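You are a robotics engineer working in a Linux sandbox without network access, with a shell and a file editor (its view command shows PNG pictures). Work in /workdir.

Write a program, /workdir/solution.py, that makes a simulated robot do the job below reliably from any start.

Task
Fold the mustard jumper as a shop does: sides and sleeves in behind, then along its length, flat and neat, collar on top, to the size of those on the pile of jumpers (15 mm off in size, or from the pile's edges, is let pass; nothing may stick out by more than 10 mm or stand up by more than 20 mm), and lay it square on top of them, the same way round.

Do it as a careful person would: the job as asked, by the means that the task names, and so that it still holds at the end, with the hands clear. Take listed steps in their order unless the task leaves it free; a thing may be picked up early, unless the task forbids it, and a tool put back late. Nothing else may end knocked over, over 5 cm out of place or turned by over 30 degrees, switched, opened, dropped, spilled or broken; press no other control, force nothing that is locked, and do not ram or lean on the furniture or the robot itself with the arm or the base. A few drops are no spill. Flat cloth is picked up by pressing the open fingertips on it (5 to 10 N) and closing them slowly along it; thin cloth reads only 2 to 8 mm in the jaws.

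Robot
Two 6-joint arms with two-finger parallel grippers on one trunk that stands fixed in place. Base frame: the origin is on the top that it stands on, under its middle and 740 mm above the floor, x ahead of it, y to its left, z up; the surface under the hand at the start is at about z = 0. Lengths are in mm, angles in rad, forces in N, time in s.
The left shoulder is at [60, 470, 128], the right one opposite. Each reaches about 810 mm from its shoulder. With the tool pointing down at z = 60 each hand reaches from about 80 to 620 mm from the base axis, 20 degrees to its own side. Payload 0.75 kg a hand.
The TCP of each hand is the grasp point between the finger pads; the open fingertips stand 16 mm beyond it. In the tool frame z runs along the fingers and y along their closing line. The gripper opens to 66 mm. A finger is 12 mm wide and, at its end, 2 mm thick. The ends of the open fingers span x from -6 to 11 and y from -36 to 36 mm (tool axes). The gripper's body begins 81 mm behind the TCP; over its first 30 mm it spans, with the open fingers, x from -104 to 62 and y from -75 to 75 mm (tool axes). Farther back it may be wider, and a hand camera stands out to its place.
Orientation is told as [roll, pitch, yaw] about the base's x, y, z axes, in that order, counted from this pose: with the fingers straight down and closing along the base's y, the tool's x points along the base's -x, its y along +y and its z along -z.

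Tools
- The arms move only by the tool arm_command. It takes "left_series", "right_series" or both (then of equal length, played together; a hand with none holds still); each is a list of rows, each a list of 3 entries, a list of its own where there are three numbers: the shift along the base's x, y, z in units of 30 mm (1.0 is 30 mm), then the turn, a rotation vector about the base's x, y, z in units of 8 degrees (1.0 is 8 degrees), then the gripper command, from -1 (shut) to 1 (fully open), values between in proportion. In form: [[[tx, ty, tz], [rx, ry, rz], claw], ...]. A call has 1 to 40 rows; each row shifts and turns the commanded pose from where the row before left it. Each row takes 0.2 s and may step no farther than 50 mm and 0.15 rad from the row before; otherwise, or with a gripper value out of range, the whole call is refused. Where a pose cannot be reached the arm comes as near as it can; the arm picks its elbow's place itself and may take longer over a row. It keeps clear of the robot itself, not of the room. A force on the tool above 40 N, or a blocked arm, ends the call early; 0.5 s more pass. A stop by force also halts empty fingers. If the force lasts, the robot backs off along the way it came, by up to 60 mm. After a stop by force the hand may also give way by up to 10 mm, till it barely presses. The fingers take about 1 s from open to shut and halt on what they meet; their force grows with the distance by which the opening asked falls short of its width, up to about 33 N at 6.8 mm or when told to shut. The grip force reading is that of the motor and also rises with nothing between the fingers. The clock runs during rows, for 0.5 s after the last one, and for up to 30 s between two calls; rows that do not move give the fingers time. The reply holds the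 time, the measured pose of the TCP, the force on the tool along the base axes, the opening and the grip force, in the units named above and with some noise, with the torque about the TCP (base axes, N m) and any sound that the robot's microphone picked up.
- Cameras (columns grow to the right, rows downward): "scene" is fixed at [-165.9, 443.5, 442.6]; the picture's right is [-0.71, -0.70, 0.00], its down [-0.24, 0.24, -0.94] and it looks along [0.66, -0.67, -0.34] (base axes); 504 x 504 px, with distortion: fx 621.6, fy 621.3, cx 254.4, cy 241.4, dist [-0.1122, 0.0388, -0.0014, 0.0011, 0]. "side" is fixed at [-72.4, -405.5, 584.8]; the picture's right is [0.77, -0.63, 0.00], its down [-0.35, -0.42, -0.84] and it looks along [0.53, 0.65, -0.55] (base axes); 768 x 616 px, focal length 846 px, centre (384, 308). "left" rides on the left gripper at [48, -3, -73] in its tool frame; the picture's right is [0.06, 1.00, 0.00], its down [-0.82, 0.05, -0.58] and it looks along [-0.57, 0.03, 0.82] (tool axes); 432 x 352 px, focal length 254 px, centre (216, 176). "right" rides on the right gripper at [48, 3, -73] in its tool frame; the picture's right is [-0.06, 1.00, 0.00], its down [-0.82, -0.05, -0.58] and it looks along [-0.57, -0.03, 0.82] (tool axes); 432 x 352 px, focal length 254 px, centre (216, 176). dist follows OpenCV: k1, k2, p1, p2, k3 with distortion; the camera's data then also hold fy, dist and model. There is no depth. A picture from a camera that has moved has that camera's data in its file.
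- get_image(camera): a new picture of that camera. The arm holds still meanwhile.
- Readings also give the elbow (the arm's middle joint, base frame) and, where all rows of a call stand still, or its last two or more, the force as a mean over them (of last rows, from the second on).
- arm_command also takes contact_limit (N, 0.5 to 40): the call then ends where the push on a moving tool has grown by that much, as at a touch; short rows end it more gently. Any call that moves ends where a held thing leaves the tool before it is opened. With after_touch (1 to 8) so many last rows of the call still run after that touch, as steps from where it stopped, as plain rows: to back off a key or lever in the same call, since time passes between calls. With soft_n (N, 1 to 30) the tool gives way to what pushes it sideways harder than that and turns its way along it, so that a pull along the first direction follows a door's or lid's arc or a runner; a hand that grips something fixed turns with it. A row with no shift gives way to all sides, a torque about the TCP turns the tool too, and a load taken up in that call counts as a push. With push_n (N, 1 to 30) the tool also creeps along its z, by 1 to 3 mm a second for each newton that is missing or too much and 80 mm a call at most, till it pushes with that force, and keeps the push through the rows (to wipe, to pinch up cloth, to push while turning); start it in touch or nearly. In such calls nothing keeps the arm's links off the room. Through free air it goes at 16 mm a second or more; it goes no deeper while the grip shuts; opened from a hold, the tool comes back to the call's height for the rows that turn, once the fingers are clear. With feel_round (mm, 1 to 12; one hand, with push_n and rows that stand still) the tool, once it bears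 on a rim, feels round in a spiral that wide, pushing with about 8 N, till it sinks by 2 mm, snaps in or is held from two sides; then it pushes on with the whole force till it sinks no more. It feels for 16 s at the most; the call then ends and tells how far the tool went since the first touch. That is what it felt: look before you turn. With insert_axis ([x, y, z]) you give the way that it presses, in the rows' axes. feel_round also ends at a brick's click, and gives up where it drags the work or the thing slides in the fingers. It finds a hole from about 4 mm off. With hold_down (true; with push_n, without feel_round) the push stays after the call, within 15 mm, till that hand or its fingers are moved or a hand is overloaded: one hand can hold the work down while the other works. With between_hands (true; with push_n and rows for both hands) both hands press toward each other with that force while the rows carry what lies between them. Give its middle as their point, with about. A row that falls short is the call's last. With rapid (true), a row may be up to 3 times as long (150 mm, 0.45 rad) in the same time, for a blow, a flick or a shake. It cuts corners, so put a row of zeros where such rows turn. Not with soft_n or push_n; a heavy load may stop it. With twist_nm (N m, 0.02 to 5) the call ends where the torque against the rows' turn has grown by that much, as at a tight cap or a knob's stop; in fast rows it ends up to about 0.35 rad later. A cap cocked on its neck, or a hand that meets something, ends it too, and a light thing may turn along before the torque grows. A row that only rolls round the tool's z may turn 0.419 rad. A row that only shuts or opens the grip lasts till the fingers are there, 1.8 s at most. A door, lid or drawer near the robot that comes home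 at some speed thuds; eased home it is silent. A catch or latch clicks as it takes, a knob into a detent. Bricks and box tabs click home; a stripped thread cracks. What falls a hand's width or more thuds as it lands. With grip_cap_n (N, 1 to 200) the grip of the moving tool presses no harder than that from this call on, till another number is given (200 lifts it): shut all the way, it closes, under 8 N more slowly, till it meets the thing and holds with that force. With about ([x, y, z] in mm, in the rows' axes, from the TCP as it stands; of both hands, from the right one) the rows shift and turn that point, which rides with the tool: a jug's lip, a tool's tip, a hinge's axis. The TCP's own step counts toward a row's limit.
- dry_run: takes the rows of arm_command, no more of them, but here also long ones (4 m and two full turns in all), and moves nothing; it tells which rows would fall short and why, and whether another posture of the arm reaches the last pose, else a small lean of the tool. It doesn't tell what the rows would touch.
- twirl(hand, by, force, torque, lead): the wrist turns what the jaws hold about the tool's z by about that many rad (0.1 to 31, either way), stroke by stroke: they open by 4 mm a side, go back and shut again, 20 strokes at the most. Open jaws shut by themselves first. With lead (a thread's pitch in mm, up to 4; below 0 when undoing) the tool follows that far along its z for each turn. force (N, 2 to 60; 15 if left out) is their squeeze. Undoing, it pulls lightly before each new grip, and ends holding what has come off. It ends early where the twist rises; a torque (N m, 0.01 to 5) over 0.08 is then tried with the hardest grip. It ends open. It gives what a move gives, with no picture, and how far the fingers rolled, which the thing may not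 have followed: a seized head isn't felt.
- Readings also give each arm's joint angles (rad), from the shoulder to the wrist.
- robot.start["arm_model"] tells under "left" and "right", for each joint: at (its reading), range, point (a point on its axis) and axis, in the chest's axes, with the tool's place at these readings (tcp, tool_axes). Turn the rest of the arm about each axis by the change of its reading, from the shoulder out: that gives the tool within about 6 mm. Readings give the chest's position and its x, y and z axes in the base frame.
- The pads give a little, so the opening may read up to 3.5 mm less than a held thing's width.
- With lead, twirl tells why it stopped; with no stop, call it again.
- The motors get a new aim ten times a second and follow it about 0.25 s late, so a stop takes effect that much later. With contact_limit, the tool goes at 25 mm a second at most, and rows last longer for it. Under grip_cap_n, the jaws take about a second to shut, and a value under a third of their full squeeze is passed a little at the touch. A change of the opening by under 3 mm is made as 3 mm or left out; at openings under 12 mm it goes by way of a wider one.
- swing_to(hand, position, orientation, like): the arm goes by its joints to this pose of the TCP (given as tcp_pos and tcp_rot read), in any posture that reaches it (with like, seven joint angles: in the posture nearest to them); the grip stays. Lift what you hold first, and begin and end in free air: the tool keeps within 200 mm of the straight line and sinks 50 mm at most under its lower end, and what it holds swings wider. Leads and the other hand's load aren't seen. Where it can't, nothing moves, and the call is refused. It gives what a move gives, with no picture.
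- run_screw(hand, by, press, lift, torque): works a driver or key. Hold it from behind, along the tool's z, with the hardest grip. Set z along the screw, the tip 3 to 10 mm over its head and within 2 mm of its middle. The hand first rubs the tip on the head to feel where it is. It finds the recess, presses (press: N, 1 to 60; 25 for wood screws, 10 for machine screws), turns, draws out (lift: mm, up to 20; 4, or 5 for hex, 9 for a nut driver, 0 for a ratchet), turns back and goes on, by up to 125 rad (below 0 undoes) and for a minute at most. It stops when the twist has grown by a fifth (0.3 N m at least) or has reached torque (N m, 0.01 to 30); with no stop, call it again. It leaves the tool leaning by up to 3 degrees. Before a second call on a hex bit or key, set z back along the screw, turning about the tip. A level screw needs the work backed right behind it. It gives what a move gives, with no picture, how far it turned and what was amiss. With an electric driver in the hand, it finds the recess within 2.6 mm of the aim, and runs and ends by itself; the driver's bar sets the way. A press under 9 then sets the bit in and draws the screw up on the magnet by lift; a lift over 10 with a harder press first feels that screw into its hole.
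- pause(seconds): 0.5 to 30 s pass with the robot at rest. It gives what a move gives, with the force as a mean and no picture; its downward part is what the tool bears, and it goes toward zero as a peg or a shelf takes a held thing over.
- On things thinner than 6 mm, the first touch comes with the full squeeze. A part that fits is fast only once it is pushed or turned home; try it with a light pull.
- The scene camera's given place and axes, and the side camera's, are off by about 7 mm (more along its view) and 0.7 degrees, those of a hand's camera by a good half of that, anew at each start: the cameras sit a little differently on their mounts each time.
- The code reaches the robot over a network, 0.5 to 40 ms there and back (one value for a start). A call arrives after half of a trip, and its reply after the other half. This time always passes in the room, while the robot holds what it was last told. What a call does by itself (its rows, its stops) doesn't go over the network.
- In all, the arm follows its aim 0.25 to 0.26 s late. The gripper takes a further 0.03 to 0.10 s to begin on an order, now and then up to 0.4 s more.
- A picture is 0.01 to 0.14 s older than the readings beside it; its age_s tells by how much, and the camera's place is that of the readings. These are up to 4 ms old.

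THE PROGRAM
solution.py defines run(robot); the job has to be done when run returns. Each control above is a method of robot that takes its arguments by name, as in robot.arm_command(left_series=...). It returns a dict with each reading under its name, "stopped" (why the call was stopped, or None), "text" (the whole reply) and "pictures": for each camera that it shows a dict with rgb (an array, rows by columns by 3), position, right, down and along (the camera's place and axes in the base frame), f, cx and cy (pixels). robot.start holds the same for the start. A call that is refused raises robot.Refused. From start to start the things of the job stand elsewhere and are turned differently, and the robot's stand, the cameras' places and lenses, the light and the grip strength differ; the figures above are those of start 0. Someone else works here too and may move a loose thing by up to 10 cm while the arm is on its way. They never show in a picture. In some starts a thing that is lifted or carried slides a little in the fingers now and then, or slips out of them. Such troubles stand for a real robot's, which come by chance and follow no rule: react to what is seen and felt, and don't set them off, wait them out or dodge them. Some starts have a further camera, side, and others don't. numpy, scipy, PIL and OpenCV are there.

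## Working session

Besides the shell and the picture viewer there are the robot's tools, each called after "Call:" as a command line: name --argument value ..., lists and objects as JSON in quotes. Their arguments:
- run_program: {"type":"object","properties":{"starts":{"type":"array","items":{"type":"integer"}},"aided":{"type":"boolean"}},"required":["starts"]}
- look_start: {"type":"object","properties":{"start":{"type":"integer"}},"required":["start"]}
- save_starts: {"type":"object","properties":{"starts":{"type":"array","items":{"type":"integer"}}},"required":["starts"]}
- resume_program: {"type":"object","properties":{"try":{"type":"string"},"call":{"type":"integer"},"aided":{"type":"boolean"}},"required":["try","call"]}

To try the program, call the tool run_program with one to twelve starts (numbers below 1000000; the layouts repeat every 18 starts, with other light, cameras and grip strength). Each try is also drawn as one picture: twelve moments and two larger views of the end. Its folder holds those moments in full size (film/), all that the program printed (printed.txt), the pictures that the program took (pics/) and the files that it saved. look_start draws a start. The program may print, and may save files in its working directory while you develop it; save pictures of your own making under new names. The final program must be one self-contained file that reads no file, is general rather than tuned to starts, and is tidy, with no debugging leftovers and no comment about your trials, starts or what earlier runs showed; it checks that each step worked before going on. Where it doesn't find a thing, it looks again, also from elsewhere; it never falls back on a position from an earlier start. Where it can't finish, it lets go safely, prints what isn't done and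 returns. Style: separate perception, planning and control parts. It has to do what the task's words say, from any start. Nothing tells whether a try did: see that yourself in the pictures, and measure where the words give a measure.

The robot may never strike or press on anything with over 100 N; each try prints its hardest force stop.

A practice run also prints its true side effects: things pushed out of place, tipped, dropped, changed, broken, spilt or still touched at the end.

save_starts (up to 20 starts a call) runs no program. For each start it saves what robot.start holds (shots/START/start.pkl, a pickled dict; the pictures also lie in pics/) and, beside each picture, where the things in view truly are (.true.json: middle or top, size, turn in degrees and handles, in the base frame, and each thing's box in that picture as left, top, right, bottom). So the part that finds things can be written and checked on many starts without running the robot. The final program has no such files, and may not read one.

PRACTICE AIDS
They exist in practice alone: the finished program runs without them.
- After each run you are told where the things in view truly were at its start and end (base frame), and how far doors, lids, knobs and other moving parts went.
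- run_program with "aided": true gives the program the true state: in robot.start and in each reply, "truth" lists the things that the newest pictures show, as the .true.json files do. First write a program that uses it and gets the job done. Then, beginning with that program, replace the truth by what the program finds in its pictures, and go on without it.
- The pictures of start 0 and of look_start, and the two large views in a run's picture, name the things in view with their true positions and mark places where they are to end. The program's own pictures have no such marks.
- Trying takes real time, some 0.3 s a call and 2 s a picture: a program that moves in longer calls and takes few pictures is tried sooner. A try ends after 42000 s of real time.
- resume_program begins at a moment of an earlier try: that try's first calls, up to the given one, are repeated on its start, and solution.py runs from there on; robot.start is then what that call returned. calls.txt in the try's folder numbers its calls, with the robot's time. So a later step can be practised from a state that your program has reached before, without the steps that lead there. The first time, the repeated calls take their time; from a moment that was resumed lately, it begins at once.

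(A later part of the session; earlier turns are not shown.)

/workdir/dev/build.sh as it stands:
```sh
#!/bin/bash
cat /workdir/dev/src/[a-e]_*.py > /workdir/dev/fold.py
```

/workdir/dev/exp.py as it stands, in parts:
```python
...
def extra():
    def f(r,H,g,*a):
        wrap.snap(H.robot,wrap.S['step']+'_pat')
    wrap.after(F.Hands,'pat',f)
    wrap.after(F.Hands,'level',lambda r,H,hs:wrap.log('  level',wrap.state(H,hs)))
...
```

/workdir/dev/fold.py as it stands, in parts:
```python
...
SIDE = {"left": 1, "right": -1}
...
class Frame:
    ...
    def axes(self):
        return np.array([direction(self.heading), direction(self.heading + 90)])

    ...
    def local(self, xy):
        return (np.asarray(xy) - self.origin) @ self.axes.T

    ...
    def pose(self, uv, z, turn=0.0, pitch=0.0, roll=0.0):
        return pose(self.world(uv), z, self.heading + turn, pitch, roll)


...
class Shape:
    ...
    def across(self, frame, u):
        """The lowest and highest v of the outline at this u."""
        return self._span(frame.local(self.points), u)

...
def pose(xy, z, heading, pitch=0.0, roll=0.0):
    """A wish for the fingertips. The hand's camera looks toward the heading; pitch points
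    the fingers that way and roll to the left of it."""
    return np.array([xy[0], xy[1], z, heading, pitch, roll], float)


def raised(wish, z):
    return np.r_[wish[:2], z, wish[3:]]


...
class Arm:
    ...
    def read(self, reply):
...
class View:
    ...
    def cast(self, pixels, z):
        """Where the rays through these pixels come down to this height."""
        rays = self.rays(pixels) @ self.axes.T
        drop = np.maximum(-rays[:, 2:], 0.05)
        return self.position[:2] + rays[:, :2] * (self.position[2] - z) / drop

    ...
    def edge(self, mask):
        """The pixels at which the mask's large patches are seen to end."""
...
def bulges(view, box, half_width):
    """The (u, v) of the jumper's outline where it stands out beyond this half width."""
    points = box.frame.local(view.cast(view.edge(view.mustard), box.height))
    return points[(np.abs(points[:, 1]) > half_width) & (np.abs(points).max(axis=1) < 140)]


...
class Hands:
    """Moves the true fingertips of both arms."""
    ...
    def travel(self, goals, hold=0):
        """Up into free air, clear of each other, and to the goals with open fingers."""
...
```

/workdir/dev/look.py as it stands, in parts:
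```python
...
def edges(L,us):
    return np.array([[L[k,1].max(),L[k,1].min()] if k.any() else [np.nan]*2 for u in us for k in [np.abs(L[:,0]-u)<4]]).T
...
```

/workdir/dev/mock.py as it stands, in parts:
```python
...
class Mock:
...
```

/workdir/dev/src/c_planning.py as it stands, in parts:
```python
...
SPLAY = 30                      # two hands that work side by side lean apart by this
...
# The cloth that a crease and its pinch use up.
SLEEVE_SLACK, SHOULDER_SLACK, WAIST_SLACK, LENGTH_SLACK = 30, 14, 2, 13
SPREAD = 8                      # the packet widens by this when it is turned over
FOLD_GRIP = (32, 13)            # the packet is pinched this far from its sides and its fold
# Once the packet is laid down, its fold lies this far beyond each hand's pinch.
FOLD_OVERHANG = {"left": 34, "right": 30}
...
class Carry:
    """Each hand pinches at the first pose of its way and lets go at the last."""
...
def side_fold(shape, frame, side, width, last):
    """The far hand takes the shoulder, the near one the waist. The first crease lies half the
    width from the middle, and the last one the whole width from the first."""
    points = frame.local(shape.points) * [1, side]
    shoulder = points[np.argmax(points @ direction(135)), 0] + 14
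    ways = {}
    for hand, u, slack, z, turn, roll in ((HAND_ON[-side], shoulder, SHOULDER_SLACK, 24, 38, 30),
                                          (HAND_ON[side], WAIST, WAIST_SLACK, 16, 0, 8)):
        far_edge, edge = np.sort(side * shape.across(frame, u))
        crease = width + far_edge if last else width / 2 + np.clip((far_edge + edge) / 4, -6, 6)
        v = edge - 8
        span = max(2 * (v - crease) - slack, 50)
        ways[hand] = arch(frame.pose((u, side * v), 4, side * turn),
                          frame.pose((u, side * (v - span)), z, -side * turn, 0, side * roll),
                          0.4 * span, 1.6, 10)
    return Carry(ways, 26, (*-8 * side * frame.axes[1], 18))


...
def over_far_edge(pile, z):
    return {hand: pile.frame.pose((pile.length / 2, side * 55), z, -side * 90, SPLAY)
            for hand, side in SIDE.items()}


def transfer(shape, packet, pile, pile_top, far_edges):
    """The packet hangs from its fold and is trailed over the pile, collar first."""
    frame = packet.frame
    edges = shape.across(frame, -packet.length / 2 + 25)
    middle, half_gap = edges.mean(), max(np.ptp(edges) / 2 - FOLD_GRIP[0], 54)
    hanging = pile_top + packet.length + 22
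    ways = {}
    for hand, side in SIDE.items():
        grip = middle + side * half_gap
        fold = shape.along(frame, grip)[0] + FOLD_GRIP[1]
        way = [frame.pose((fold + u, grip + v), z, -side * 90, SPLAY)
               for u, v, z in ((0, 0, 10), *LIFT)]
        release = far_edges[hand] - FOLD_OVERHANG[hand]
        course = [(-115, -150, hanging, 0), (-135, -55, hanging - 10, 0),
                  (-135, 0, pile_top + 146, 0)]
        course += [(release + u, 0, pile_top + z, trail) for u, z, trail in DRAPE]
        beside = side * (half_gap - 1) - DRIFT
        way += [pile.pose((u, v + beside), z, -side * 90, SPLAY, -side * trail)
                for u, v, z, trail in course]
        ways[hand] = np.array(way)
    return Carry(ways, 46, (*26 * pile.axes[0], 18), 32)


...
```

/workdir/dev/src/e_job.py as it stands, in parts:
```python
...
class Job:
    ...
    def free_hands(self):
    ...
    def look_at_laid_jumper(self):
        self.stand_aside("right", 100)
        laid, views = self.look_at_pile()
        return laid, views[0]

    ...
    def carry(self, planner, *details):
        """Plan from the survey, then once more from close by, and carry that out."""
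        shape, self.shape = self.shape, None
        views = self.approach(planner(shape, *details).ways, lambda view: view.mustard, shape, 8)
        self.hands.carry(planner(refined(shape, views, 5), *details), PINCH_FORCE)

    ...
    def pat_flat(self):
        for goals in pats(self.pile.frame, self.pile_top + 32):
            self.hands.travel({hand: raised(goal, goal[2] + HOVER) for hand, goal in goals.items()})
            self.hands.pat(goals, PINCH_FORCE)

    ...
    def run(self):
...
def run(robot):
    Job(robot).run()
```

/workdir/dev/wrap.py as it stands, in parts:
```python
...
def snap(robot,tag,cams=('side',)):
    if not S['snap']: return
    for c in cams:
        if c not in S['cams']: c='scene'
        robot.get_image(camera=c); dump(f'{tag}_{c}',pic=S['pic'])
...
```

View /tmp/s.png

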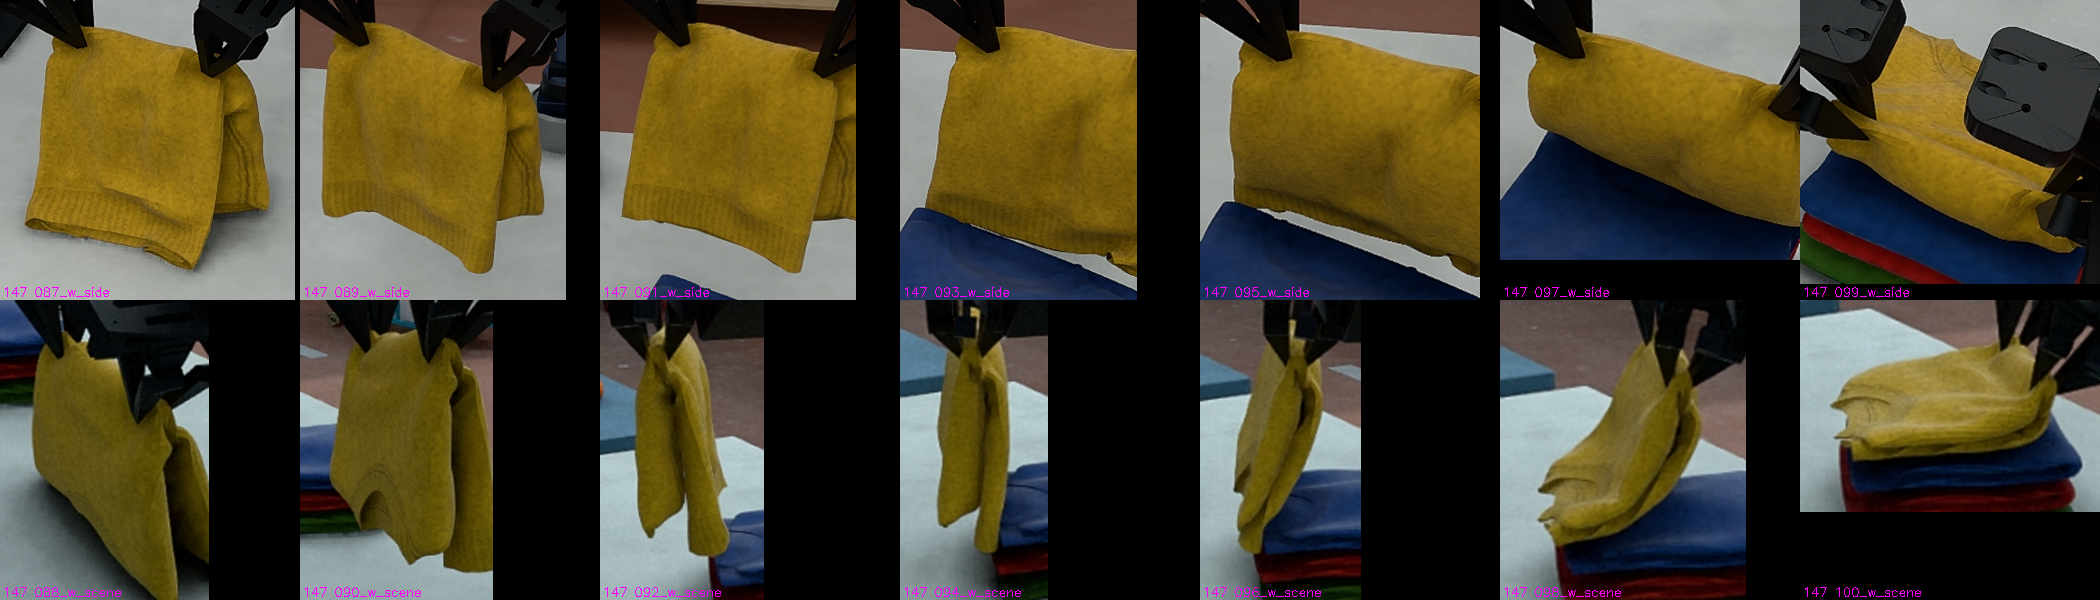

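```bash
cd /workdir/dev; python - <<'E'
p='src/c_planning.py'; s=open(p).read()
s=s.replace("""FOLD_GRIP = (32, 13)            # the packet is pinched this far from its sides and its fold
""","""FOLD_GRIP = (13, 40)            # the packet is pinched this far from its fold and its middle
FOLD_SPLAY = 38
""")
s=s.replace("""    edges = shape.across(frame, -packet.length / 2 + 25)
    middle, half_gap = edges.mean(), max(np.ptp(edges) / 2 - FOLD_GRIP[0], 54)
""","""    middle = shape.across(frame, -packet.length / 2 + 25).mean()
    inset, half_gap = FOLD_GRIP
""")
s=s.replace("[0] + FOLD_GRIP[1]","[0] + inset")
s=s.replace("z, -side * 90, SPLAY)\n               for u, v, z in ((0, 0, 10)","z, -side * 90, FOLD_SPLAY)\n               for u, v, z in ((0, 0, 10)")
s=s.replace("-side * 90, SPLAY, -side * trail","-side * 90, FOLD_SPLAY, -side * trail")
open(p,'w').write(s)
E
./build.sh; diff fold.py fold_047.txt; grep "==" ../runs/039_start147/log.txt ../runs/040_start147/log.txt ../runs/038_start147/log.txt | tail -24; ls ../runs/039_start147/*.pk; for n in 3 2; do OMP_NUM_THREADS=1 python mock.py $n | tail -5; done
```

```text
612,613c612
< FOLD_GRIP = (13, 40)            # the packet is pinched this far from its fold and its middle
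< FOLD_SPLAY = 38
---
> FOLD_GRIP = (32, 13)            # the packet is pinched this far from its sides and its fold
831,832c830,831
<     middle = shape.across(frame, -packet.length / 2 + 25).mean()
<     inset, half_gap = FOLD_GRIP
---
>     edges = shape.across(frame, -packet.length / 2 + 25)
>     middle, half_gap = edges.mean(), max(np.ptp(edges) / 2 - FOLD_GRIP[0], 54)
837,838c836,837
<         fold = shape.along(frame, grip)[0] + inset
<         way = [frame.pose((fold + u, grip + v), z, -side * 90, FOLD_SPLAY)
---
>         fold = shape.along(frame, grip)[0] + FOLD_GRIP[1]
>         way = [frame.pose((fold + u, grip + v), z, -side * 90, SPLAY)
845c844
<         way += [pile.pose((u, v + beside), z, -side * 90, FOLD_SPLAY, -side * trail)
---
>         way += [pile.pose((u, v + beside), z, -side * 90, SPLAY, -side * trail)
../runs/039_start147/log.txt:== lay call 275 t 0 real 0
../runs/039_start147/log.txt:== pat call 304 t 367 real 530
../runs/039_start147/log.txt:== square call 332
../runs/040_start147/log.txt:== lay call 275 t 0 real 0
../runs/040_start147/log.txt:== pat call 305 t 366 real 470
../runs/040_start147/log.txt:== square call 333
../runs/038_start147/log.txt:== cal call 0 t 0 real 0
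../runs/038_start147/log.txt:== pile call 21 t 20 real 47
../runs/038_start147/log.txt:== sleeveL call 42 t 50 real 75
../runs/038_start147/log.txt:== sleeveR call 67 t 84 real 351
../runs/038_start147/log.txt:== side1 call 93 t 116 real 773
../runs/038_start147/log.txt:== side2 call 132 t 164 real 1349
../runs/038_start147/log.txt:== length call 169 t 211 real 2045
../runs/038_start147/log.txt:== turn call 190 t 236 real 2507
../runs/038_start147/log.txt:== fetch call 253 t 297 real 4271
../runs/038_start147/log.txt:== lay call 275 t 328 real 4322
../runs/038_start147/log.txt:== pat call 303 t 370 real 5555
../runs/038_start147/log.txt:== square call 333 t 393 real 6307
../runs/038_start147/log.txt:== return call 383 t 478 real 6574
../runs/038_start147/log.txt:== clear call 404 t 506 real 6700
../runs/039_start147/ck_lay.pk
../runs/039_start147/ck_pat.pk
../runs/039_start147/ck_square.pk
3 [184.0, 0.0] (469,526,-1.0) -> (486,526,-4.5) END ['the jumper does not lie square on the pile'] t 326 real 22 calls 271 drags 5 reseen 0
     length pole 29 right [103. -34.  55.]
     turn pole 17 right [143. -18.  18.]
     lay pole 0 right [172.  77. 307.]
     return pile 12 left [457. 426.  14.]
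2 [94.0, -67.0] (400,560,-10.0) -> (421,555,-10.1) END ['the jumper does not lie square on the pile'] t 323 real 21 calls 276 drags 5 reseen 0
     sleeveL pole 9 left [250. -50. 181.]
     length pole 27 right [105. -35. 145.]
     turn pole 16 right [143. -21. 145.]
     return pile 11 left [271.  92.  14.]
```

```bash
cd /workdir/dev; cat lengths.py | head -30; python lengths.py 038 | tail -16; cat score.py | head -30
```

```text
import sys,glob,re,pickle,subprocess,numpy as np,fold as F
np.set_printoptions(linewidth=220,suppress=True,precision=1)
rows=[]; num=lambda s:np.array(re.findall(r'-?\d+\.?\d*',s),float)
for r in sys.argv[1:]:
  sc={l.split()[0]:num(l.split('median')[1]) for l in subprocess.run(['python3','score.py',r,'1'],capture_output=True,text=True).stdout.split('\n') if 'median' in l}
  for run in sorted(glob.glob(f'../runs/{r}_start*')):
    n=run.split('start')[-1]; P={p.split()[0]:p for p in open(run+'/log.txt').read().split('== ')[1:]}; s=sc[n]
    h=np.array([num(x) for x in re.findall(r'\|[lr] (\[.*?g[\d.]+)',''.join(re.findall(r'(?:hold|level).*\n',P['lay'])))])[-6:]
    pk=num(re.findall(r'packet (.*?) h',P['lay'])[-1]); f=F.Frame(*pk[:3]); t=re.findall(r'top \((.*?)\) \S+ h(\d+)',P['lay'])[-1]; pl=F.Frame(*num(t[0]))
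    al=num(re.findall(r'along(.*)',P['lay'])[-1]).reshape(-1,2); fold=al[[3,1],0]
    far=np.mean([float(x) for x in re.findall(r'far (\S+) of',P['lay'])[-2:]])
    depth=(f.local(h[:2,:2])[:,0]-fold).mean(); end=pl.local(h[4:,:2])[:,0].mean()
    neck=num(re.findall(r'packet.*neck(\[.*?\])',P['lay'])[-1]); hem=al[[1,3],1].mean()-f.local(neck[:2])[0]
    rows.append([int(r),int(n),s[1],s[4],s[4]+s[5],s[1]-end,end,far,depth,h[:2,2].mean(),h[:2,-1].mean(),h[2:4,-1].mean(),h[4:,2].mean(),int(t[1]),pk[3],hem,int(re.findall(r'\] top(\d+)',P['turn'])[-1]),pl.heading])
R=np.array(rows); names='run start far near len over end faredge depth zpick g0 g1 zend h plen hem t3 head'.split()
print(names); print(R.mean(0)); print(R.std(0))
for k in(2,3,4,5): print(names[k],{n:float(round(np.corrcoef(R[:,k],R[:,i])[0,1],2)) for i,n in enumerate(names)})
['run', 'start', 'far', 'near', 'len', 'over', 'end', 'faredge', 'depth', 'zpick', 'g0', 'g1', 'zend', 'h', 'plen', 'hem', 't3', 'head']
[ 38.  133.2  89.   92.5 184.2  32.9  56.1  84.3  17.2  14.    9.9   8.9 105.5  68.4 182.3  37.2  49.3 -17.8]
[ 0.  27.   5.5  4.   4.5  4.6  1.6  1.7  1.7  0.9  1.1  1.1  1.4  1.2  3.3  7.7  2.5  5.2]
far {'run': nan, 'start': 0.44, 'far': 1.0, 'near': -0.7, 'len': 0.64, 'over': 0.97, 'end': 0.69, 'faredge': 0.51, 'depth': 0.27, 'zpick': -0.81, 'g0': 0.55, 'g1': 0.56, 'zend': 0.13, 'h': 0.11, 'plen': -0.26, 'hem': -0.12, 't3': -0.08, 'head': 0.51}
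near {'run': nan, 'start': -0.23, 'far': -0.7, 'near': 1.0, 'len': 0.05, 'over': -0.63, 'end': -0.62, 'faredge': -0.5, 'depth': -0.18, 'zpick': 0.45, 'g0': -0.29, 'g1': -0.25, 'zend': -0.35, 'h': -0.46, 'plen': -0.19, 'hem': -0.34, 't3': 0.11, 'head': -0.12}
len {'run': nan, 'start': 0.35, 'far': 0.64, 'near': 0.05, 'len': 1.0, 'over': 0.66, 'end': 0.34, 'faredge': 0.16, 'depth': 0.35, 'zpick': -0.65, 'g0': 0.4, 'g1': 0.45, 'zend': -0.18, 'h': -0.26, 'plen': -0.55, 'hem': -0.4, 't3': 0.23, 'head': 0.47}
over {'run': nan, 'start': 0.44, 'far': 0.97, 'near': -0.63, 'len': 0.66, 'over': 1.0, 'end': 0.48, 'faredge': 0.29, 'depth': 0.24, 'zpick': -0.71, 'g0': 0.55, 'g1': 0.53, 'zend': 0.06, 'h': -0.02, 'plen': -0.22, 'hem': -0.15, 't3': -0.15, 'head': 0.53}
"""score.py RUN [first] -> extents of the laid jumper in the top slab's frame, and /tmp/s.png"""
import sys,glob,pickle,re,numpy as np,cv2,fold as F
def view(f):
    d=pickle.load(open(f,'rb')); return F.View(d['raw'],pickle.loads(d['arm'])),d
ims=[]; first=len(sys.argv)>2
for run in sorted(sum((glob.glob(f'/workdir/runs/{r}'+('' if 'start' in r else '_start*')) for r in sys.argv[1].split(',')),[]),key=lambda x:int(x.split('start')[-1])):
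    L=open(run+'/log.txt').read(); fs=sorted(glob.glob(run+'/*_square_left.pkl'))
    if len(fs)<1: print(run.split('start')[-1],'-'); continue
    fs=fs[:1] if first else fs[-1:]; vs=[view(f) for f in fs]; T=vs[-1][1]['truth'] or []
    line=re.findall(r'  top \((.*?)\) \S+ h(\d+)(.*)',L.split('== lay')[1].split('== square')[0])[-1]; f=F.Frame(*map(float,line[0].split(',')))
    b0=re.findall(r' b\((.*?)\)',line[2]); b=[t for t in T if 'blue' in t['name']]; m=[t for t in T if 'must' in t['name']]
    if b0 and b: b0=F.Frame(*map(float,b0[0].split(','))); f=F.Frame(*(f.origin+np.array(b[0]['centre'][:2])-b0.origin),f.heading+b[0]['yaw']-90-b0.heading)
    z=int(line[1])+26; G=f.world(F.table_grid(np.zeros(2),125,.5)[::-1,::-1])
    seen=[v.from_above(v.mustard|v.hidden,G,z)>0 for v,_ in vs]; any_=[v.from_above(v.mustard,G,z)>0 for v,_ in vs]
    M=cv2.morphologyEx((np.all(seen,0)&np.any(any_,0)).astype(np.uint8),cv2.MORPH_OPEN,F.disc(5)); I=np.argwhere(M); P=124.5-I/2
    c=cv2.findContours(M,cv2.RETR_EXTERNAL,cv2.CHAIN_APPROX_NONE)[0]; C=124.5-max(c,key=len)[:,0,::-1]/2
    med=lambda k,s:np.median(s*C[(s*C[:,k]>55)&(np.abs(C[:,1-k])<65),k])
    ext=[-P[:,0].min(),P[:,0].max(),-P[:,1].min(),P[:,1].max()]; md=[med(0,-1),med(0,1),med(1,-1),med(1,1)]
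    extra=f"top{m[0]['top_z']-77:.0f} neck{np.int_(F.Frame(*b[0]['centre'][:2],b[0]['yaw']-90).local(m[0]['neck'][:2])).tolist()} z{m[0]['neck'][2]:.0f}" if m and b else ''
    print(run.split('start')[-1],'near/far/right/left median',np.int_(md).tolist(),'max',np.int_(ext).tolist(),f'size {md[0]+md[1]:.0f}x{md[2]+md[3]:.0f}',extra)
    v,d=vs[-1]; rgb=cv2.resize(d['raw']['rgb'],None,fx=2,fy=2,interpolation=cv2.INTER_CUBIC); im=np.dstack([v.from_above(rgb[...,k],G,z) for k in range(3)]).copy()
    for h,col in((85,(255,255,255)),(100,(255,0,0)),(77,(0,0,255))):
        a,bb=int(249-2*h),int(249+2*h); cv2.rectangle(im,(a,a),(bb,bb),col,1)
    im=cv2.resize(im,(350,350),interpolation=cv2.INTER_AREA); cv2.putText(im,run.split('start')[-1],(4,18),0,.6,(255,0,255),2); ims.append(im)
while len(ims)%6: ims.append(ims[0]*0)
cv2.imwrite('/tmp/s.png',np.vstack([np.hstack(ims[i:i+6]) for i in range(0,len(ims),6)])[:,:,::-1])
numpy/lib/_function_base_impl.py:3065: RuntimeWarning: invalid value encountered in divide
  c /= stddev[:, None]
numpy/lib/_function_base_impl.py:3066: RuntimeWarning: invalid value encountered in divide
  c /= stddev[None, :]
```

```bash
cd /workdir/dev; python score.py 038 1 | cut -c1-200 | tail -14
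```

```text
77 near/far/right/left median [89, 81, 94, 98] max [95, 82, 101, 101] size 170x193 top40 neck[-96, -8] z70
95 near/far/right/left median [88, 86, 79, 88] max [96, 88, 85, 94] size 174x168 top40 neck[-87, -7] z87
96 near/far/right/left median [78, 95, 97, 90] max [89, 100, 98, 94] size 174x187 top40 neck[-79, 3] z79
122 near/far/right/left median [86, 80, 84, 85] max [94, 83, 91, 88] size 166x170 top57 neck[-89, 8] z78
146 near/far/right/left median [87, 87, 79, 90] max [96, 88, 87, 92] size 174x170 top42 neck[-89, 16] z78
147 near/far/right/left median [86, 85, 93, 96] max [93, 88, 95, 99] size 171x190 top38 neck[-86, -7] z84
150 near/far/right/left median [82, 90, 94, 94] max [93, 94, 97, 96] size 173x188 top37 neck[-81, -13] z84
151 near/far/right/left median [85, 87, 88, 96] max [95, 92, 89, 98] size 172x184 top38 neck[-85, -6] z80
152 near/far/right/left median [87, 89, 94, 84] max [96, 91, 98, 86] size 176x179 top35 neck[-87, -1] z78
153 near/far/right/left median [85, 95, 82, 88] max [94, 98, 86, 89] size 180x170 top37 neck[-87, 8] z78
154 near/far/right/left median [72, 95, 91, 89] max [84, 96, 102, 92] size 168x180 top42 neck[-70, -2] z84
155 near/far/right/left median [77, 98, 92, 90] max [85, 100, 94, 91] size 176x182 top37 neck[-75, 0] z88
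```

View /tmp/s.png

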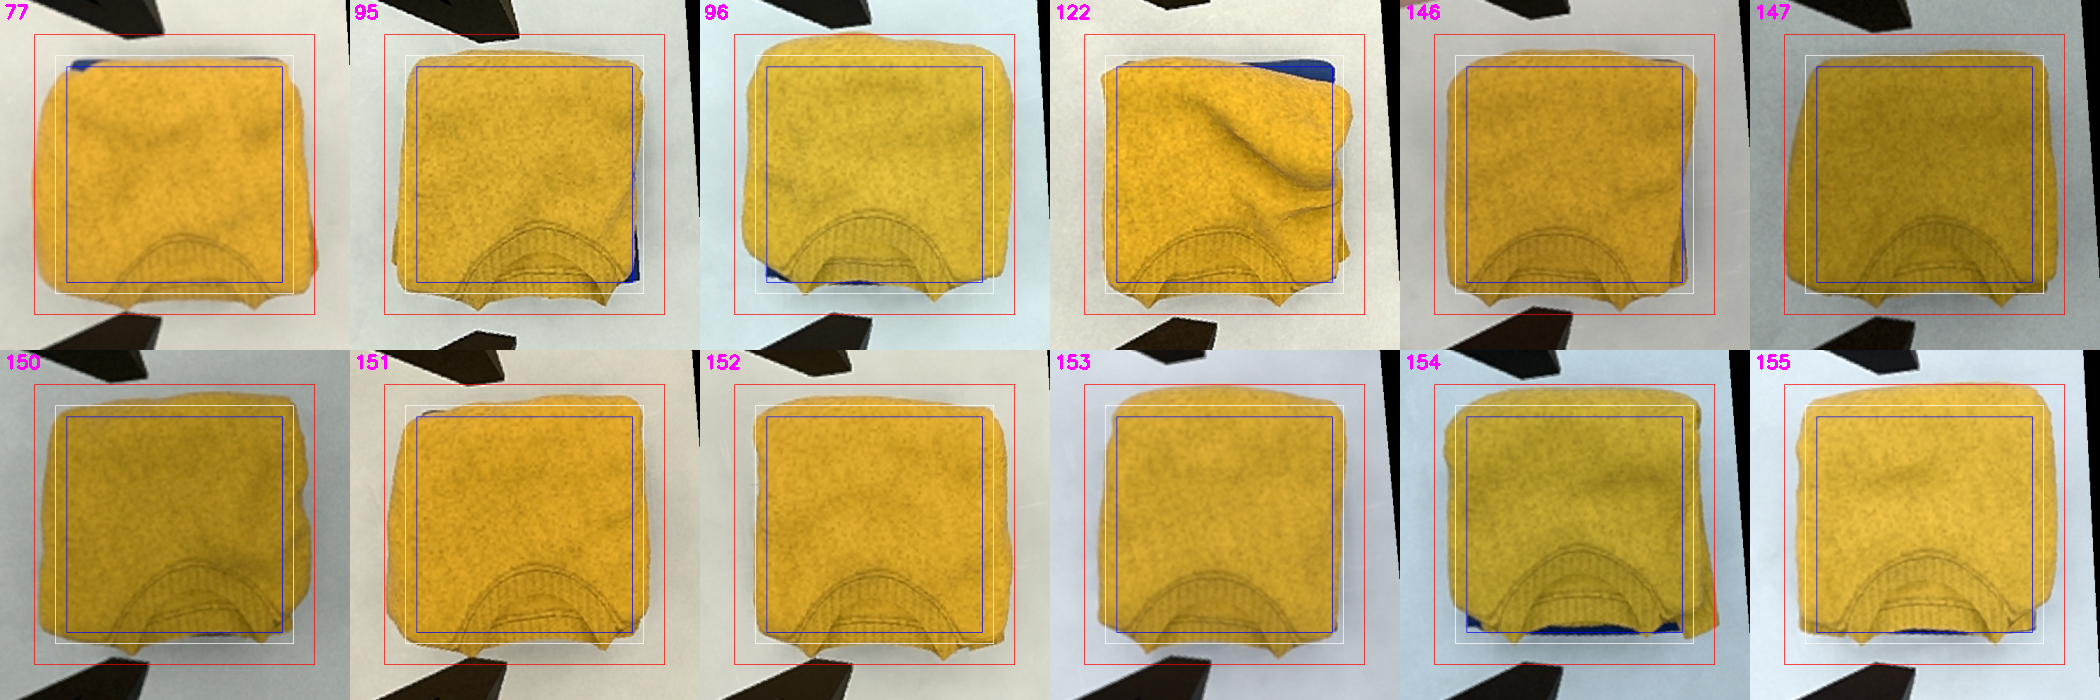

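```bash
cd /workdir/dev; python - <<'E'
p='src/c_planning.py'; s=open(p).read()
s=s.replace("""SLEEVE_SLACK, SHOULDER_SLACK, WAIST_SLACK, LENGTH_SLACK = 30, 14, 2, 13
SPREAD = 8  ""","""SLEEVE_SLACK, SHOULDER_SLACK, LENGTH_SLACK = 30, 16, 22
HEM_TAPER = 6                   # the waist goes farther in, to stay hidden under the chest
SPREAD = 4  """)
s=s.replace("WAIST, WAIST_SLACK, 16, 0, 8","WAIST, -HEM_TAPER, 16, 0, 8")
open(p,'w').write(s)
E
./build.sh
cat > relay.py <<'E'
"""Experiment: lay the packet again from the pile."""
import numpy as np, fold as F, wrap, exp
def plan(J,view,half_gap,splay,roll=10,inset=13):
    pile=J.pile.frame; P=pile.local(view.cast(view.edge(view.mustard),J.pile.height)); P=P[np.abs(P).max(1)<140]
    c=P[np.abs(P[:,0]-55)<8,1]; mid=(c.min()+c.max())/2; ways={}
    for h,s in F.SIDE.items():
        v=mid+s*half_gap; fold=P[np.abs(P[:,1]-v)<8,0].max()-inset
        way=[pile.pose((fold-u,v),J.pile_top+z,-s*90,splay,-s*r) for u,z,r in((0,10,roll),(3,40,roll),(18,90,5),(42,140,0),(70,180,0),(110,200,0))]
        rel=J.far_edges[h]-F.FOLD_OVERHANG[h]; b=s*(half_gap-1)-F.DRIFT
        way+=[pile.pose((u,b),J.pile_top+z,-s*90,splay,-s*t) for u,z,t in [(-115,200,0),(-135,190,0),(-135,146,0)]+[(rel+u,z,t) for u,z,t in F.DRAPE]]
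        ways[h]=np.array(way)
    return F.Carry(ways,46,(*26*pile.axes[0],18),32)
def relay(J,half_gap,splay):
    laid,view=J.look_at_laid_jumper(); F.bulges(view,J.pile,96); wrap.log('RELAY',half_gap,splay); c=plan(J,view,half_gap,splay)
    J.hands.travel({h:F.raised(w[0],w[0][2]+F.HOVER) for h,w in c.ways.items()},hold=1)
    J.hands.carry(c,F.PINCH_FORCE); J.pat_flat()
def install(variants):
    old=F.transfer; keep={}
    def transfer(*a): keep['far']=a[-1]; return old(*a)
    F.transfer=transfer
    def hook(J,name):
        if name=='square':
            J.far_edges=keep.get('far') or dict.fromkeys(F.HANDS,J.size[0]/2)
            for v in variants:
                try: relay(J,*v)
                except F.Setback: J.free_hands()
    return hook
E
tail -25 mock.py
```

```text
        r=dict(stopped=None,text='',t=s.t)
        for h in F.HANDS:
            q=np.zeros(7); q[F.MOVING_JOINTS]=s.q[h]
            r.update({h+'_tcp_pos':s.pose[h][0],h+'_tcp_rot':Rot.from_matrix(s.pose[h][1]@F.FINGERS_DOWN).as_euler('xyz'),h+'_joint angles':q,h+'_finger_gap':s.gap[h],h+'_force':[0,0,s.F[h]]})
        return r
    def get_image(s,camera):
        if camera not in F.HANDS: return dict(pictures={camera:dict(rgb=np.zeros((9,9,3),np.uint8))})
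        t,R=s.pose[camera]; k=F.SIDE[camera]; A=R@Rot.from_matrix(np.array([[.06*k,1,0],[-.82,.05*k,-.58],[-.57,.03*k,.82]]).T).as_matrix(); c=t+R@[48,-3*k,-73]
        u,v=np.meshgrid(np.arange(432)+.5-216,np.arange(352)+.5-176); D=np.dstack([u/254,v/254,u*0+1])@A.T
        at=lambda z:c[:2]+D[...,:2]*(c[2]-z)/np.maximum(-D[...,2:],1e-3)
        im=np.full((352,432,3),(170,125,118),np.uint8); X=at(0); im[(X[...,0]<660)&(np.abs(X[...,1])<750)]=210
        M=np.zeros((1200,2000),np.uint8); I=np.round(s.P+[200,1000]).astype(int); M[I[:,0],I[:,1]]=1; M=cv2.erode(cv2.dilate(M,F.disc(7)),F.disc(3)); X=(at(s.z)+[200,1000]).astype(np.float32)
        cloth=cv2.remap(M,X[...,1],X[...,0],0)>0; im[cloth]=(200,160,40)
        im[F.Box(s.pile,171,166,0).distance(at(64))<0]=(40,70,125)
        im[np.abs(np.linalg.norm(s.pile.local(at(74))-[-50,0],axis=-1)-25)<3]=(30,50,90)
        if s.z>50: im[cloth]=(200,160,40)
        cv2.fillPoly(im,[np.array([(126,126),(0,157),(0,351),(45,351),(128,151)]),np.array([(296,137),(292,162),(350,351),(431,351),(431,187)])],(8,8,8))
        return dict(pictures={camera:dict(rgb=im,position=c,right=A[:,0],down=A[:,1],along=A[:,2],f=254.,cx=216.,cy=176.)})
if __name__=='__main__':
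    if os.environ.get('EXP'): import exp; exp.install(**eval(f"dict({os.environ['EXP']})"))
    for n in map(int,sys.argv[1:]):
        os.makedirs(f'/tmp/mock/start{n}',exist_ok=True); os.chdir(f'/tmp/mock/start{n}'); open('log.txt','w'); m=Mock(n); J=wrap.run(m,snaps=bool(os.environ.get('SNAP')))
        L=open('log.txt').read()
        print(n,LAY[n]['neck'],wrap.fr(m.home),'->',wrap.fr(m.pile),L.strip().split('\n')[-1],'calls',wrap.S['calls'],'drags',L.count('g66.0 |')//2,'reseen',len([l for l in L.split('\n') if 'seen 0' in l and float(l.split()[1])<=.9]),*{l.strip() for l in L.split('\n') if 'SETBACK' in l and 'outline is not' not in l or 'Error' in l})
        for k,v in m.worst.items(): print('    ',*k,*v)
```

```bash
cd /workdir/dev; cat >> relay.py <<'E'
def hang_snap():
    old=F.Hands.move
    def new(H,ways,step=45,**k):
        if step==25 and wrap.S['step']=='lay' and len(ways['left'])>10:
            old(H,{h:w[:7] for h,w in ways.items()},step=step,**k); wrap.snap(H.robot,'w',('side','scene')); old(H,{h:w[7:] for h,w in ways.items()},step=step,**k)
        else: old(H,ways,step=step,**k)
    F.Hands.move=new
E
cat > /tmp/t.py <<'E'
import sys,os; sys.path.insert(0,'/workdir/dev'); os.chdir('/workdir/dev')
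import mock,wrap,relay
os.makedirs('/tmp/mock/start3',exist_ok=True); m=mock.Mock(3); os.chdir('/tmp/mock/start3'); open('log.txt','w'); relay.hang_snap()
wrap.run(m,snaps=False,hook=relay.install([(32,42)])); print(open('log.txt').read().split('== square')[1][:1500]); print(m.worst)
E
OMP_NUM_THREADS=1 python /tmp/t.py; grep -n "clash" mock.py | cut -c1-260; grep -n "BODY\|body" mock.py | cut -c1-260
```

```text
 call 246 t 290 real 22
  top (325,166,-22.4) 212x158 h90 
  bulges 96 0 0 [-88  78] [-88, 74] [-86, 74] [-84, 76] [-82, 77] [-79, 78]
RELAY 32 42
  press |l [424, 159, 87] e[0, 0, 13] F19 g46.0 |r [400, 100, 86] e[0, 0, 14] F21 g46.0
  hold |l [424, 159, 87] e[0, 0, 13] F19 g4.0
  hold |r [400, 100, 86] e[0, 0, 14] F21 g4.0
  hold |l [408, 169, 109] e[0, 0, 0] F0 g4.0 |r [385, 112, 109] e[0, 0, 0] F0 g4.0
  press |l [409, 193, 87] e[0, 0, 5] F7 g66.0 |r [365, 92, 86] e[0, 0, 10] F15 g66.0
  press |l [359, 215, 67] e[0, 0, 6] F8 g66.0 |r [315, 114, 66] e[0, 0, 2] F3 g66.0
  top (441,123,-22.2) 89x158 h90 
  top (489,105,-21.9) 195x158 h90 
  top (498,101,-21.6) 212x158 h90 
  bulges 95 0 0 [-76  84] [] [] [] [] [-75, 81]
== return call 294 t 364 real 24
  top (441,123,-22.2) 89x158 h90 
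  top (489,105,-21.9) 195x158 h90 
  top (498,101,-21.6) 212x158 h90 
  press |l [448, -22, 0] e[0, 0, 4] F6 g66.0
   slid |l [481, 41, 1] e[0, 0, 0] F0 g66.0
   slid |l [502, 83, 1] e[0, 0, 0] F0 g66.0
   slid |l [517, 126, 1] e[0, 0, 0] F0 g66.0
   slid |l [525, 171, 1] e[0, 0, 0] F0 g66.0
   slid |l [529, 216, 1] e[0, 0, 0] F0 g66.0
   slid |l [529, 261, 1] e[0, 0, 0] F0 g66.0
   slid |l [524, 306, 1] e[0, 0, 0] F0 g66.0
   slid |l [517, 351, 1] e[0, 0, 0] F0 g66.0
   slid |l [507, 395, 1] e[0, 0, 0] F0 g66.0
   slid |l [495, 438, 1] e[0, 0, 0] F0 g66.0
  shoved [464.0, 16.0, 6.0, -112.0, -32.0, 0.0] [496.0, 439.0, 6.0, -75.0, -32.0, 0.0]
  top None 
  SETBACK the pile is not in view
  top 
{('length', 'pole'): (22, 'right', array([112., -32.,  55.])), ('turn', 'pole'): (12, 'right', array([150., -17.,  18.])), ('lay', 'pole'): (0, 'right', array([172.,  77., 302.])), ('return', 'pile'): (23, 'left', array([445., -21.,  18.]))}
41:            s.note('clash',25-(cdist(pts['left'][0],pts['right'][0])-pts['left'][1][:,None]-pts['right'][1]).min(),s.tips('left').round(),s.tips('right').round())
7:BODY=np.array([(x,y,z) for x in(-30,15,62) for y in(-75,-37,0,37,75) for z in(-81,-111)]+[(x,y,z) for x in(-104,-70) for y in(-20,20) for z in(-81,-111,-150)]+[(60,0,-73)]+[(0,y*k,z) for k in(1,-1) for y,z in((36,16),(50,-20),(65,-55))],float)
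37:                t,R,P,A=a.chain(s.q[h]); B=t+BODY@R.T; C=np.vstack([np.linspace(P[2],P[4],8),np.linspace(P[4],t-R[:,2]*110,4)]); pts[h]=np.vstack([B,C]),np.r_[np.zeros(len(B)),[32]*len(C)]
```

```bash
cd /workdir; cat > solution.py <<'E'
import sys; sys.path.insert(0,'/workdir/dev')
import wrap, exp, fold, relay
def run(robot):
    exp.extra(); relay.hang_snap(); wrap.run(robot, until='return', hook=relay.install([(30,43)]))
E
```

```text
(no output)
```

Call:
run_program --starts '[162,163,164,165,166,167,168,169,170,171,172,173]' --aided true

```text
start 162: the program ran to its end; ended at 491 s after 407 calls; force stops 0; side effects: fj pile was pushed out of place; picture: runs/048_start162/film.png
truly, at the start (base frame, mm): mustard jumper middle [367.0, 0.0, 2.0], its own corners (two of the hem, then the upper outer ends) [[468.0, 353.0, 6.0], [468.0, -353.0, 6.0], [225.0, -164.0, 1.0], [225.0, 164.0, 1.0]], the middle of its top edge [184.0, 0.0, 2.0], 100% lying open
truly, at the end (base frame, mm): mustard jumper middle [327.0, 159.0, 90.0], its own corners (two of the hem, then the upper outer ends) [[375.0, 187.0, 88.0], [368.0, 112.0, 82.0], [274.0, 282.0, 50.0], [260.0, 104.0, 93.0]], the middle of its top edge [232.0, 169.0, 86.0], 24% lying open; folded blue jumper middle [327.0, 160.0, 64.0], turned 75.0 degrees; folded red jumper middle [321.0, 166.0, 38.0], turned 75.0 degrees; folded green jumper middle [326.0, 159.0, 13.0], turned 73.0 degrees

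start 163: the program ran to its end; ended at 499 s after 419 calls; force stops 0; side effects: fj pile was pushed out of place; picture: runs/048_start163/film.png
truly, at the start (base frame, mm): mustard jumper middle [367.0, 0.0, 2.0], its own corners (two of the hem, then the upper outer ends) [[468.0, 353.0, 6.0], [468.0, -353.0, 6.0], [225.0, -164.0, 1.0], [225.0, 164.0, 1.0]], the middle of its top edge [184.0, 0.0, 2.0], 100% lying open
truly, at the end (base frame, mm): mustard jumper middle [367.0, 161.0, 92.0], its own corners (two of the hem, then the upper outer ends) [[421.0, 160.0, 94.0], [392.0, 123.0, 88.0], [332.0, 228.0, 88.0], [279.0, 149.0, 82.0]], the middle of its top edge [278.0, 214.0, 84.0], 22% lying open; folded blue jumper middle [358.0, 168.0, 64.0], turned 68.0 degrees; folded red jumper middle [356.0, 171.0, 38.0], turned 69.0 degrees; folded green jumper middle [360.0, 164.0, 13.0], turned 66.0 degrees

start 164: the program ran to its end; ended at 502 s after 408 calls; force stops 0; side effects: fj pile was pushed out of place; picture: runs/048_start164/film.png
truly, at the start (base frame, mm): mustard jumper middle [277.0, -64.0, 2.0], its own corners (two of the hem, then the upper outer ends) [[372.0, 291.0, 6.0], [384.0, -415.0, 6.0], [138.0, -231.0, 1.0], [133.0, 98.0, 1.0]], the middle of its top edge [94.0, -67.0, 2.0], 100% lying open
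truly, at the end (base frame, mm): mustard jumper middle [327.0, 166.0, 90.0], its own corners (two of the hem, then the upper outer ends) [[403.0, 200.0, 85.0], [360.0, 109.0, 84.0], [275.0, 248.0, 89.0], [242.0, 102.0, 82.0]], the middle of its top edge [228.0, 200.0, 81.0], 24% lying open; folded blue jumper middle [324.0, 167.0, 64.0], turned 75.0 degrees; folded red jumper middle [318.0, 169.0, 38.0], turned 76.0 degrees; folded green jumper middle [321.0, 163.0, 13.0], turned 75.0 degrees

start 165: the program ran to its end; ended at 486 s after 409 calls; force stops 0; side effects: fj pile was pushed out of place; picture: runs/048_start165/film.png
truly, at the start (base frame, mm): mustard jumper middle [367.0, 0.0, 2.0], its own corners (two of the hem, then the upper outer ends) [[468.0, 353.0, 6.0], [468.0, -353.0, 6.0], [225.0, -164.0, 1.0], [225.0, 164.0, 1.0]], the middle of its top edge [184.0, 0.0, 2.0], 100% lying open; folded blue jumper middle [468.0, 532.0, 64.0], turned 91.0 degrees
truly, at the end (base frame, mm): mustard jumper middle [357.0, 164.0, 90.0], its own corners (two of the hem, then the upper outer ends) [[422.0, 183.0, 93.0], [391.0, 114.0, 85.0], [290.0, 244.0, 82.0], [275.0, 138.0, 94.0]], the middle of its top edge [272.0, 198.0, 94.0], 22% lying open; folded blue jumper middle [357.0, 167.0, 64.0], turned 68.0 degrees; folded red jumper middle [355.0, 169.0, 38.0], turned 69.0 degrees; folded green jumper middle [359.0, 162.0, 13.0], turned 66.0 degrees

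start 166: the program ran to its end; ended at 497 s after 424 calls; force stops 0; side effects: fj pile was pushed out of place; picture: runs/048_start166/film.png
truly, at the start (base frame, mm): mustard jumper middle [383.0, -10.0, 2.0], its own corners (two of the hem, then the upper outer ends) [[527.0, 328.0, 6.0], [439.0, -373.0, 6.0], [222.0, -155.0, 1.0], [263.0, 171.0, 1.0]], the middle of its top edge [201.0, 13.0, 2.0], 100% lying open; folded blue jumper middle [428.0, 580.0, 64.0], turned 63.0 degrees; folded red jumper middle [427.0, 583.0, 38.0], turned 64.0 degrees; folded green jumper middle [429.0, 575.0, 13.0], turned 61.0 degrees
truly, at the end (base frame, mm): mustard jumper middle [315.0, 158.0, 90.0], its own corners (two of the hem, then the upper outer ends) [[371.0, 185.0, 88.0], [359.0, 122.0, 88.0], [274.0, 284.0, 37.0], [243.0, 97.0, 82.0]], the middle of its top edge [217.0, 176.0, 79.0], 24% lying open; folded blue jumper middle [314.0, 161.0, 64.0], turned 78.0 degrees; folded red jumper middle [308.0, 163.0, 38.0], turned 79.0 degrees; folded green jumper middle [313.0, 156.0, 13.0], turned 77.0 degrees

start 167: the program ran to its end; ended at 542 s after 454 calls; force stops 0; side effects: fj pile was pushed out of place; picture: runs/048_start167/film.png
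truly, at the start (base frame, mm): mustard jumper middle [417.0, -144.0, 2.0], its own corners (two of the hem, then the upper outer ends) [[506.0, 213.0, 6.0], [530.0, -493.0, 6.0], [281.0, -313.0, 1.0], [270.0, 15.0, 1.0]], the middle of its top edge [234.0, -150.0, 2.0], 100% lying open; folded blue jumper middle [425.0, 427.0, 64.0], turned 100.0 degrees; folded red jumper middle [422.0, 413.0, 38.0], turned 101.0 degrees; folded green jumper middle [429.0, 411.0, 13.0], turned 98.0 degrees
truly, at the end (base frame, mm): mustard jumper middle [365.0, 175.0, 91.0], its own corners (two of the hem, then the upper outer ends) [[423.0, 200.0, 85.0], [396.0, 121.0, 86.0], [309.0, 276.0, 98.0], [317.0, 163.0, 81.0]], the middle of its top edge [267.0, 211.0, 82.0], 22% lying open; folded blue jumper middle [358.0, 172.0, 64.0], turned 67.0 degrees; folded red jumper middle [356.0, 175.0, 38.0], turned 68.0 degrees; folded green jumper middle [359.0, 168.0, 13.0], turned 66.0 degrees

start 168: the program ran to its end; ended at 489 s after 407 calls; force stops 0; side effects: fj pile was pushed out of place; picture: runs/048_start168/film.png
truly, at the start (base frame, mm): mustard jumper middle [367.0, -50.0, 2.0], its own corners (two of the hem, then the upper outer ends) [[468.0, 303.0, 6.0], [468.0, -403.0, 6.0], [225.0, -214.0, 1.0], [225.0, 114.0, 1.0]], the middle of its top edge [184.0, -50.0, 2.0], 100% lying open; folded blue jumper middle [336.0, 478.0, 64.0], turned 111.0 degrees; folded red jumper middle [333.0, 465.0, 38.0], turned 112.0 degrees; folded green jumper middle [340.0, 462.0, 13.0], turned 110.0 degrees
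truly, at the end (base frame, mm): mustard jumper middle [342.0, 162.0, 92.0], its own corners (two of the hem, then the upper outer ends) [[405.0, 172.0, 92.0], [359.0, 134.0, 82.0], [289.0, 273.0, 85.0], [270.0, 103.0, 87.0]], the middle of its top edge [246.0, 185.0, 84.0], 23% lying open; folded blue jumper middle [336.0, 161.0, 64.0], turned 74.0 degrees; folded red jumper middle [331.0, 163.0, 38.0], turned 75.0 degrees; folded green jumper middle [336.0, 157.0, 13.0], turned 72.0 degrees

start 169: the program ran to its end; ended at 498 s after 411 calls; force stops 0; side effects: fj pile was pushed out of place; picture: runs/048_start169/film.png
truly, at the start (base frame, mm): mustard jumper middle [406.0, -65.0, 2.0], its own corners (two of the hem, then the upper outer ends) [[511.0, 287.0, 6.0], [503.0, -419.0, 6.0], [263.0, -228.0, 1.0], [266.0, 101.0, 1.0]], the middle of its top edge [223.0, -63.0, 2.0], 100% lying open
truly, at the end (base frame, mm): mustard jumper middle [359.0, 164.0, 91.0], its own corners (two of the hem, then the upper outer ends) [[415.0, 176.0, 84.0], [375.0, 109.0, 83.0], [322.0, 295.0, 66.0], [288.0, 147.0, 82.0]], the middle of its top edge [273.0, 196.0, 95.0], 23% lying open; folded blue jumper middle [352.0, 167.0, 64.0], turned 67.0 degrees; folded red jumper middle [349.0, 170.0, 38.0], turned 68.0 degrees; folded green jumper middle [353.0, 163.0, 13.0], turned 66.0 degrees

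start 170: the program ran to its end; ended at 514 s after 420 calls; force stops 0; side effects: fj pile was pushed out of place; picture: runs/048_start170/film.png
truly, at the start (base frame, mm): mustard jumper middle [305.0, -62.0, 2.0], its own corners (two of the hem, then the upper outer ends) [[368.0, 300.0, 6.0], [443.0, -403.0, 6.0], [182.0, -241.0, 1.0], [147.0, 86.0, 1.0]], the middle of its top edge [123.0, -82.0, 2.0], 100% lying open; folded blue jumper middle [333.0, 529.0, 64.0], turned 81.0 degrees; folded red jumper middle [325.0, 530.0, 38.0], turned 82.0 degrees; folded green jumper middle [331.0, 524.0, 13.0], turned 79.0 degrees
truly, at the end (base frame, mm): mustard jumper middle [316.0, 164.0, 91.0], its own corners (two of the hem, then the upper outer ends) [[375.0, 196.0, 82.0], [354.0, 112.0, 84.0], [247.0, 243.0, 91.0], [230.0, 101.0, 90.0]], the middle of its top edge [223.0, 201.0, 89.0], 22% lying open; folded blue jumper middle [313.0, 162.0, 64.0], turned 78.0 degrees; folded red jumper middle [306.0, 164.0, 38.0], turned 79.0 degrees; folded green jumper middle [312.0, 157.0, 13.0], turned 77.0 degrees

start 171: the program ran to its end; ended at 481 s after 410 calls; force stops 0; side effects: fj pile was pushed out of place; picture: runs/048_start171/film.png
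truly, at the start (base frame, mm): mustard jumper middle [317.0, 0.0, 2.0], its own corners (two of the hem, then the upper outer ends) [[418.0, 353.0, 6.0], [418.0, -353.0, 6.0], [175.0, -164.0, 1.0], [175.0, 164.0, 1.0]], the middle of its top edge [134.0, 0.0, 2.0], 100% lying open
truly, at the end (base frame, mm): mustard jumper middle [321.0, 158.0, 92.0], its own corners (two of the hem, then the upper outer ends) [[370.0, 179.0, 83.0], [354.0, 96.0, 89.0], [265.0, 267.0, 67.0], [252.0, 119.0, 82.0]], the middle of its top edge [234.0, 186.0, 83.0], 22% lying open; folded blue jumper middle [310.0, 158.0, 64.0], turned 79.0 degrees; folded red jumper middle [303.0, 158.0, 38.0], turned 80.0 degrees; folded green jumper middle [309.0, 152.0, 13.0], turned 77.0 degrees

start 172: the program ran to its end; ended at 499 s after 423 calls; force stops 0; side effects: fj pile was pushed out of place; picture: runs/048_start172/film.png
truly, at the start (base frame, mm): mustard jumper middle [377.0, -44.0, 2.0], its own corners (two of the hem, then the upper outer ends) [[494.0, 304.0, 6.0], [462.0, -402.0, 6.0], [228.0, -202.0, 1.0], [243.0, 126.0, 1.0]], the middle of its top edge [194.0, -36.0, 2.0], 100% lying open
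truly, at the end (base frame, mm): mustard jumper middle [322.0, 158.0, 91.0], its own corners (two of the hem, then the upper outer ends) [[376.0, 166.0, 84.0], [353.0, 116.0, 84.0], [248.0, 224.0, 92.0], [242.0, 116.0, 83.0]], the middle of its top edge [223.0, 178.0, 85.0], 22% lying open; folded blue jumper middle [312.0, 160.0, 64.0], turned 79.0 degrees; folded red jumper middle [305.0, 162.0, 38.0], turned 81.0 degrees; folded green jumper middle [310.0, 155.0, 13.0], turned 78.0 degrees

start 173: the program ran to its end; ended at 498 s after 406 calls; force stops 0; side effects: fj pile was pushed out of place; picture: runs/048_start173/film.png
truly, at the start (base frame, mm): mustard jumper middle [402.0, -8.0, 2.0], its own corners (two of the hem, then the upper outer ends) [[506.0, 344.0, 6.0], [500.0, -362.0, 6.0], [259.0, -171.0, 1.0], [262.0, 157.0, 1.0]], the middle of its top edge [219.0, -6.0, 2.0], 100% lying open
truly, at the end (base frame, mm): mustard jumper middle [358.0, 165.0, 90.0], its own corners (two of the hem, then the upper outer ends) [[404.0, 208.0, 85.0], [391.0, 109.0, 85.0], [281.0, 267.0, 90.0], [293.0, 146.0, 82.0]], the middle of its top edge [264.0, 181.0, 83.0], 23% lying open; folded blue jumper middle [355.0, 171.0, 64.0], turned 68.0 degrees; folded red jumper middle [352.0, 174.0, 38.0], turned 69.0 degrees; folded green jumper middle [356.0, 167.0, 13.0], turned 67.0 degrees
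```

```bash
cd /workdir/dev; cp fold.py ../solution.py; python score.py 048 1 | cut -c1-200; cp /tmp/s.png /tmp/a.png;  python score.py 048 >/dev/null; python -c "
import cv2,numpy as np; cv2.imwrite('/tmp/s.png',np.vstack([cv2.imread('/tmp/a.png'),cv2.imread('/tmp/s.png')]))"; grep -c SETBACK ../runs/048*/log.txt | grep -v ':0'
```

```text
162 near/far/right/left median [90, 83, 96, 100] max [95, 85, 102, 108] size 173x197 top42 neck[-94, 0] z75
163 near/far/right/left median [85, 84, 93, 94] max [95, 88, 96, 97] size 170x187 top39 neck[-84, 3] z83
164 near/far/right/left median [92, 81, 87, 98] max [101, 83, 88, 103] size 173x185 top36 neck[-97, 8] z68
165 near/far/right/left median [90, 82, 95, 79] max [98, 83, 97, 86] size 172x174 top39 neck[-91, -16] z77
166 near/far/right/left median [88, 75, 93, 96] max [95, 82, 105, 100] size 164x190 top42 neck[-94, 0] z72
167 near/far/right/left median [90, 78, 77, 88] max [100, 124, 79, 101] size 168x165 top42 neck[-95, 11] z74
168 near/far/right/left median [84, 84, 98, 90] max [89, 85, 101, 96] size 169x188 top42 neck[-88, -6] z78
169 near/far/right/left median [83, 82, 85, 92] max [94, 87, 90, 96] size 166x178 top43 neck[-81, 5] z84
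170 near/far/right/left median [91, 80, 86, 89] max [102, 84, 95, 94] size 172x176 top37 neck[-94, 16] z79
171 near/far/right/left median [81, 89, 96, 91] max [93, 89, 100, 93] size 170x188 top39 neck[-81, -2] z83
172 near/far/right/left median [85, 81, 84, 93] max [94, 84, 94, 103] size 167x178 top40 neck[-86, 12] z82
173 near/far/right/left median [88, 83, 96, 86] max [97, 90, 102, 88] size 172x182 top38 neck[-91, -19] z80
```

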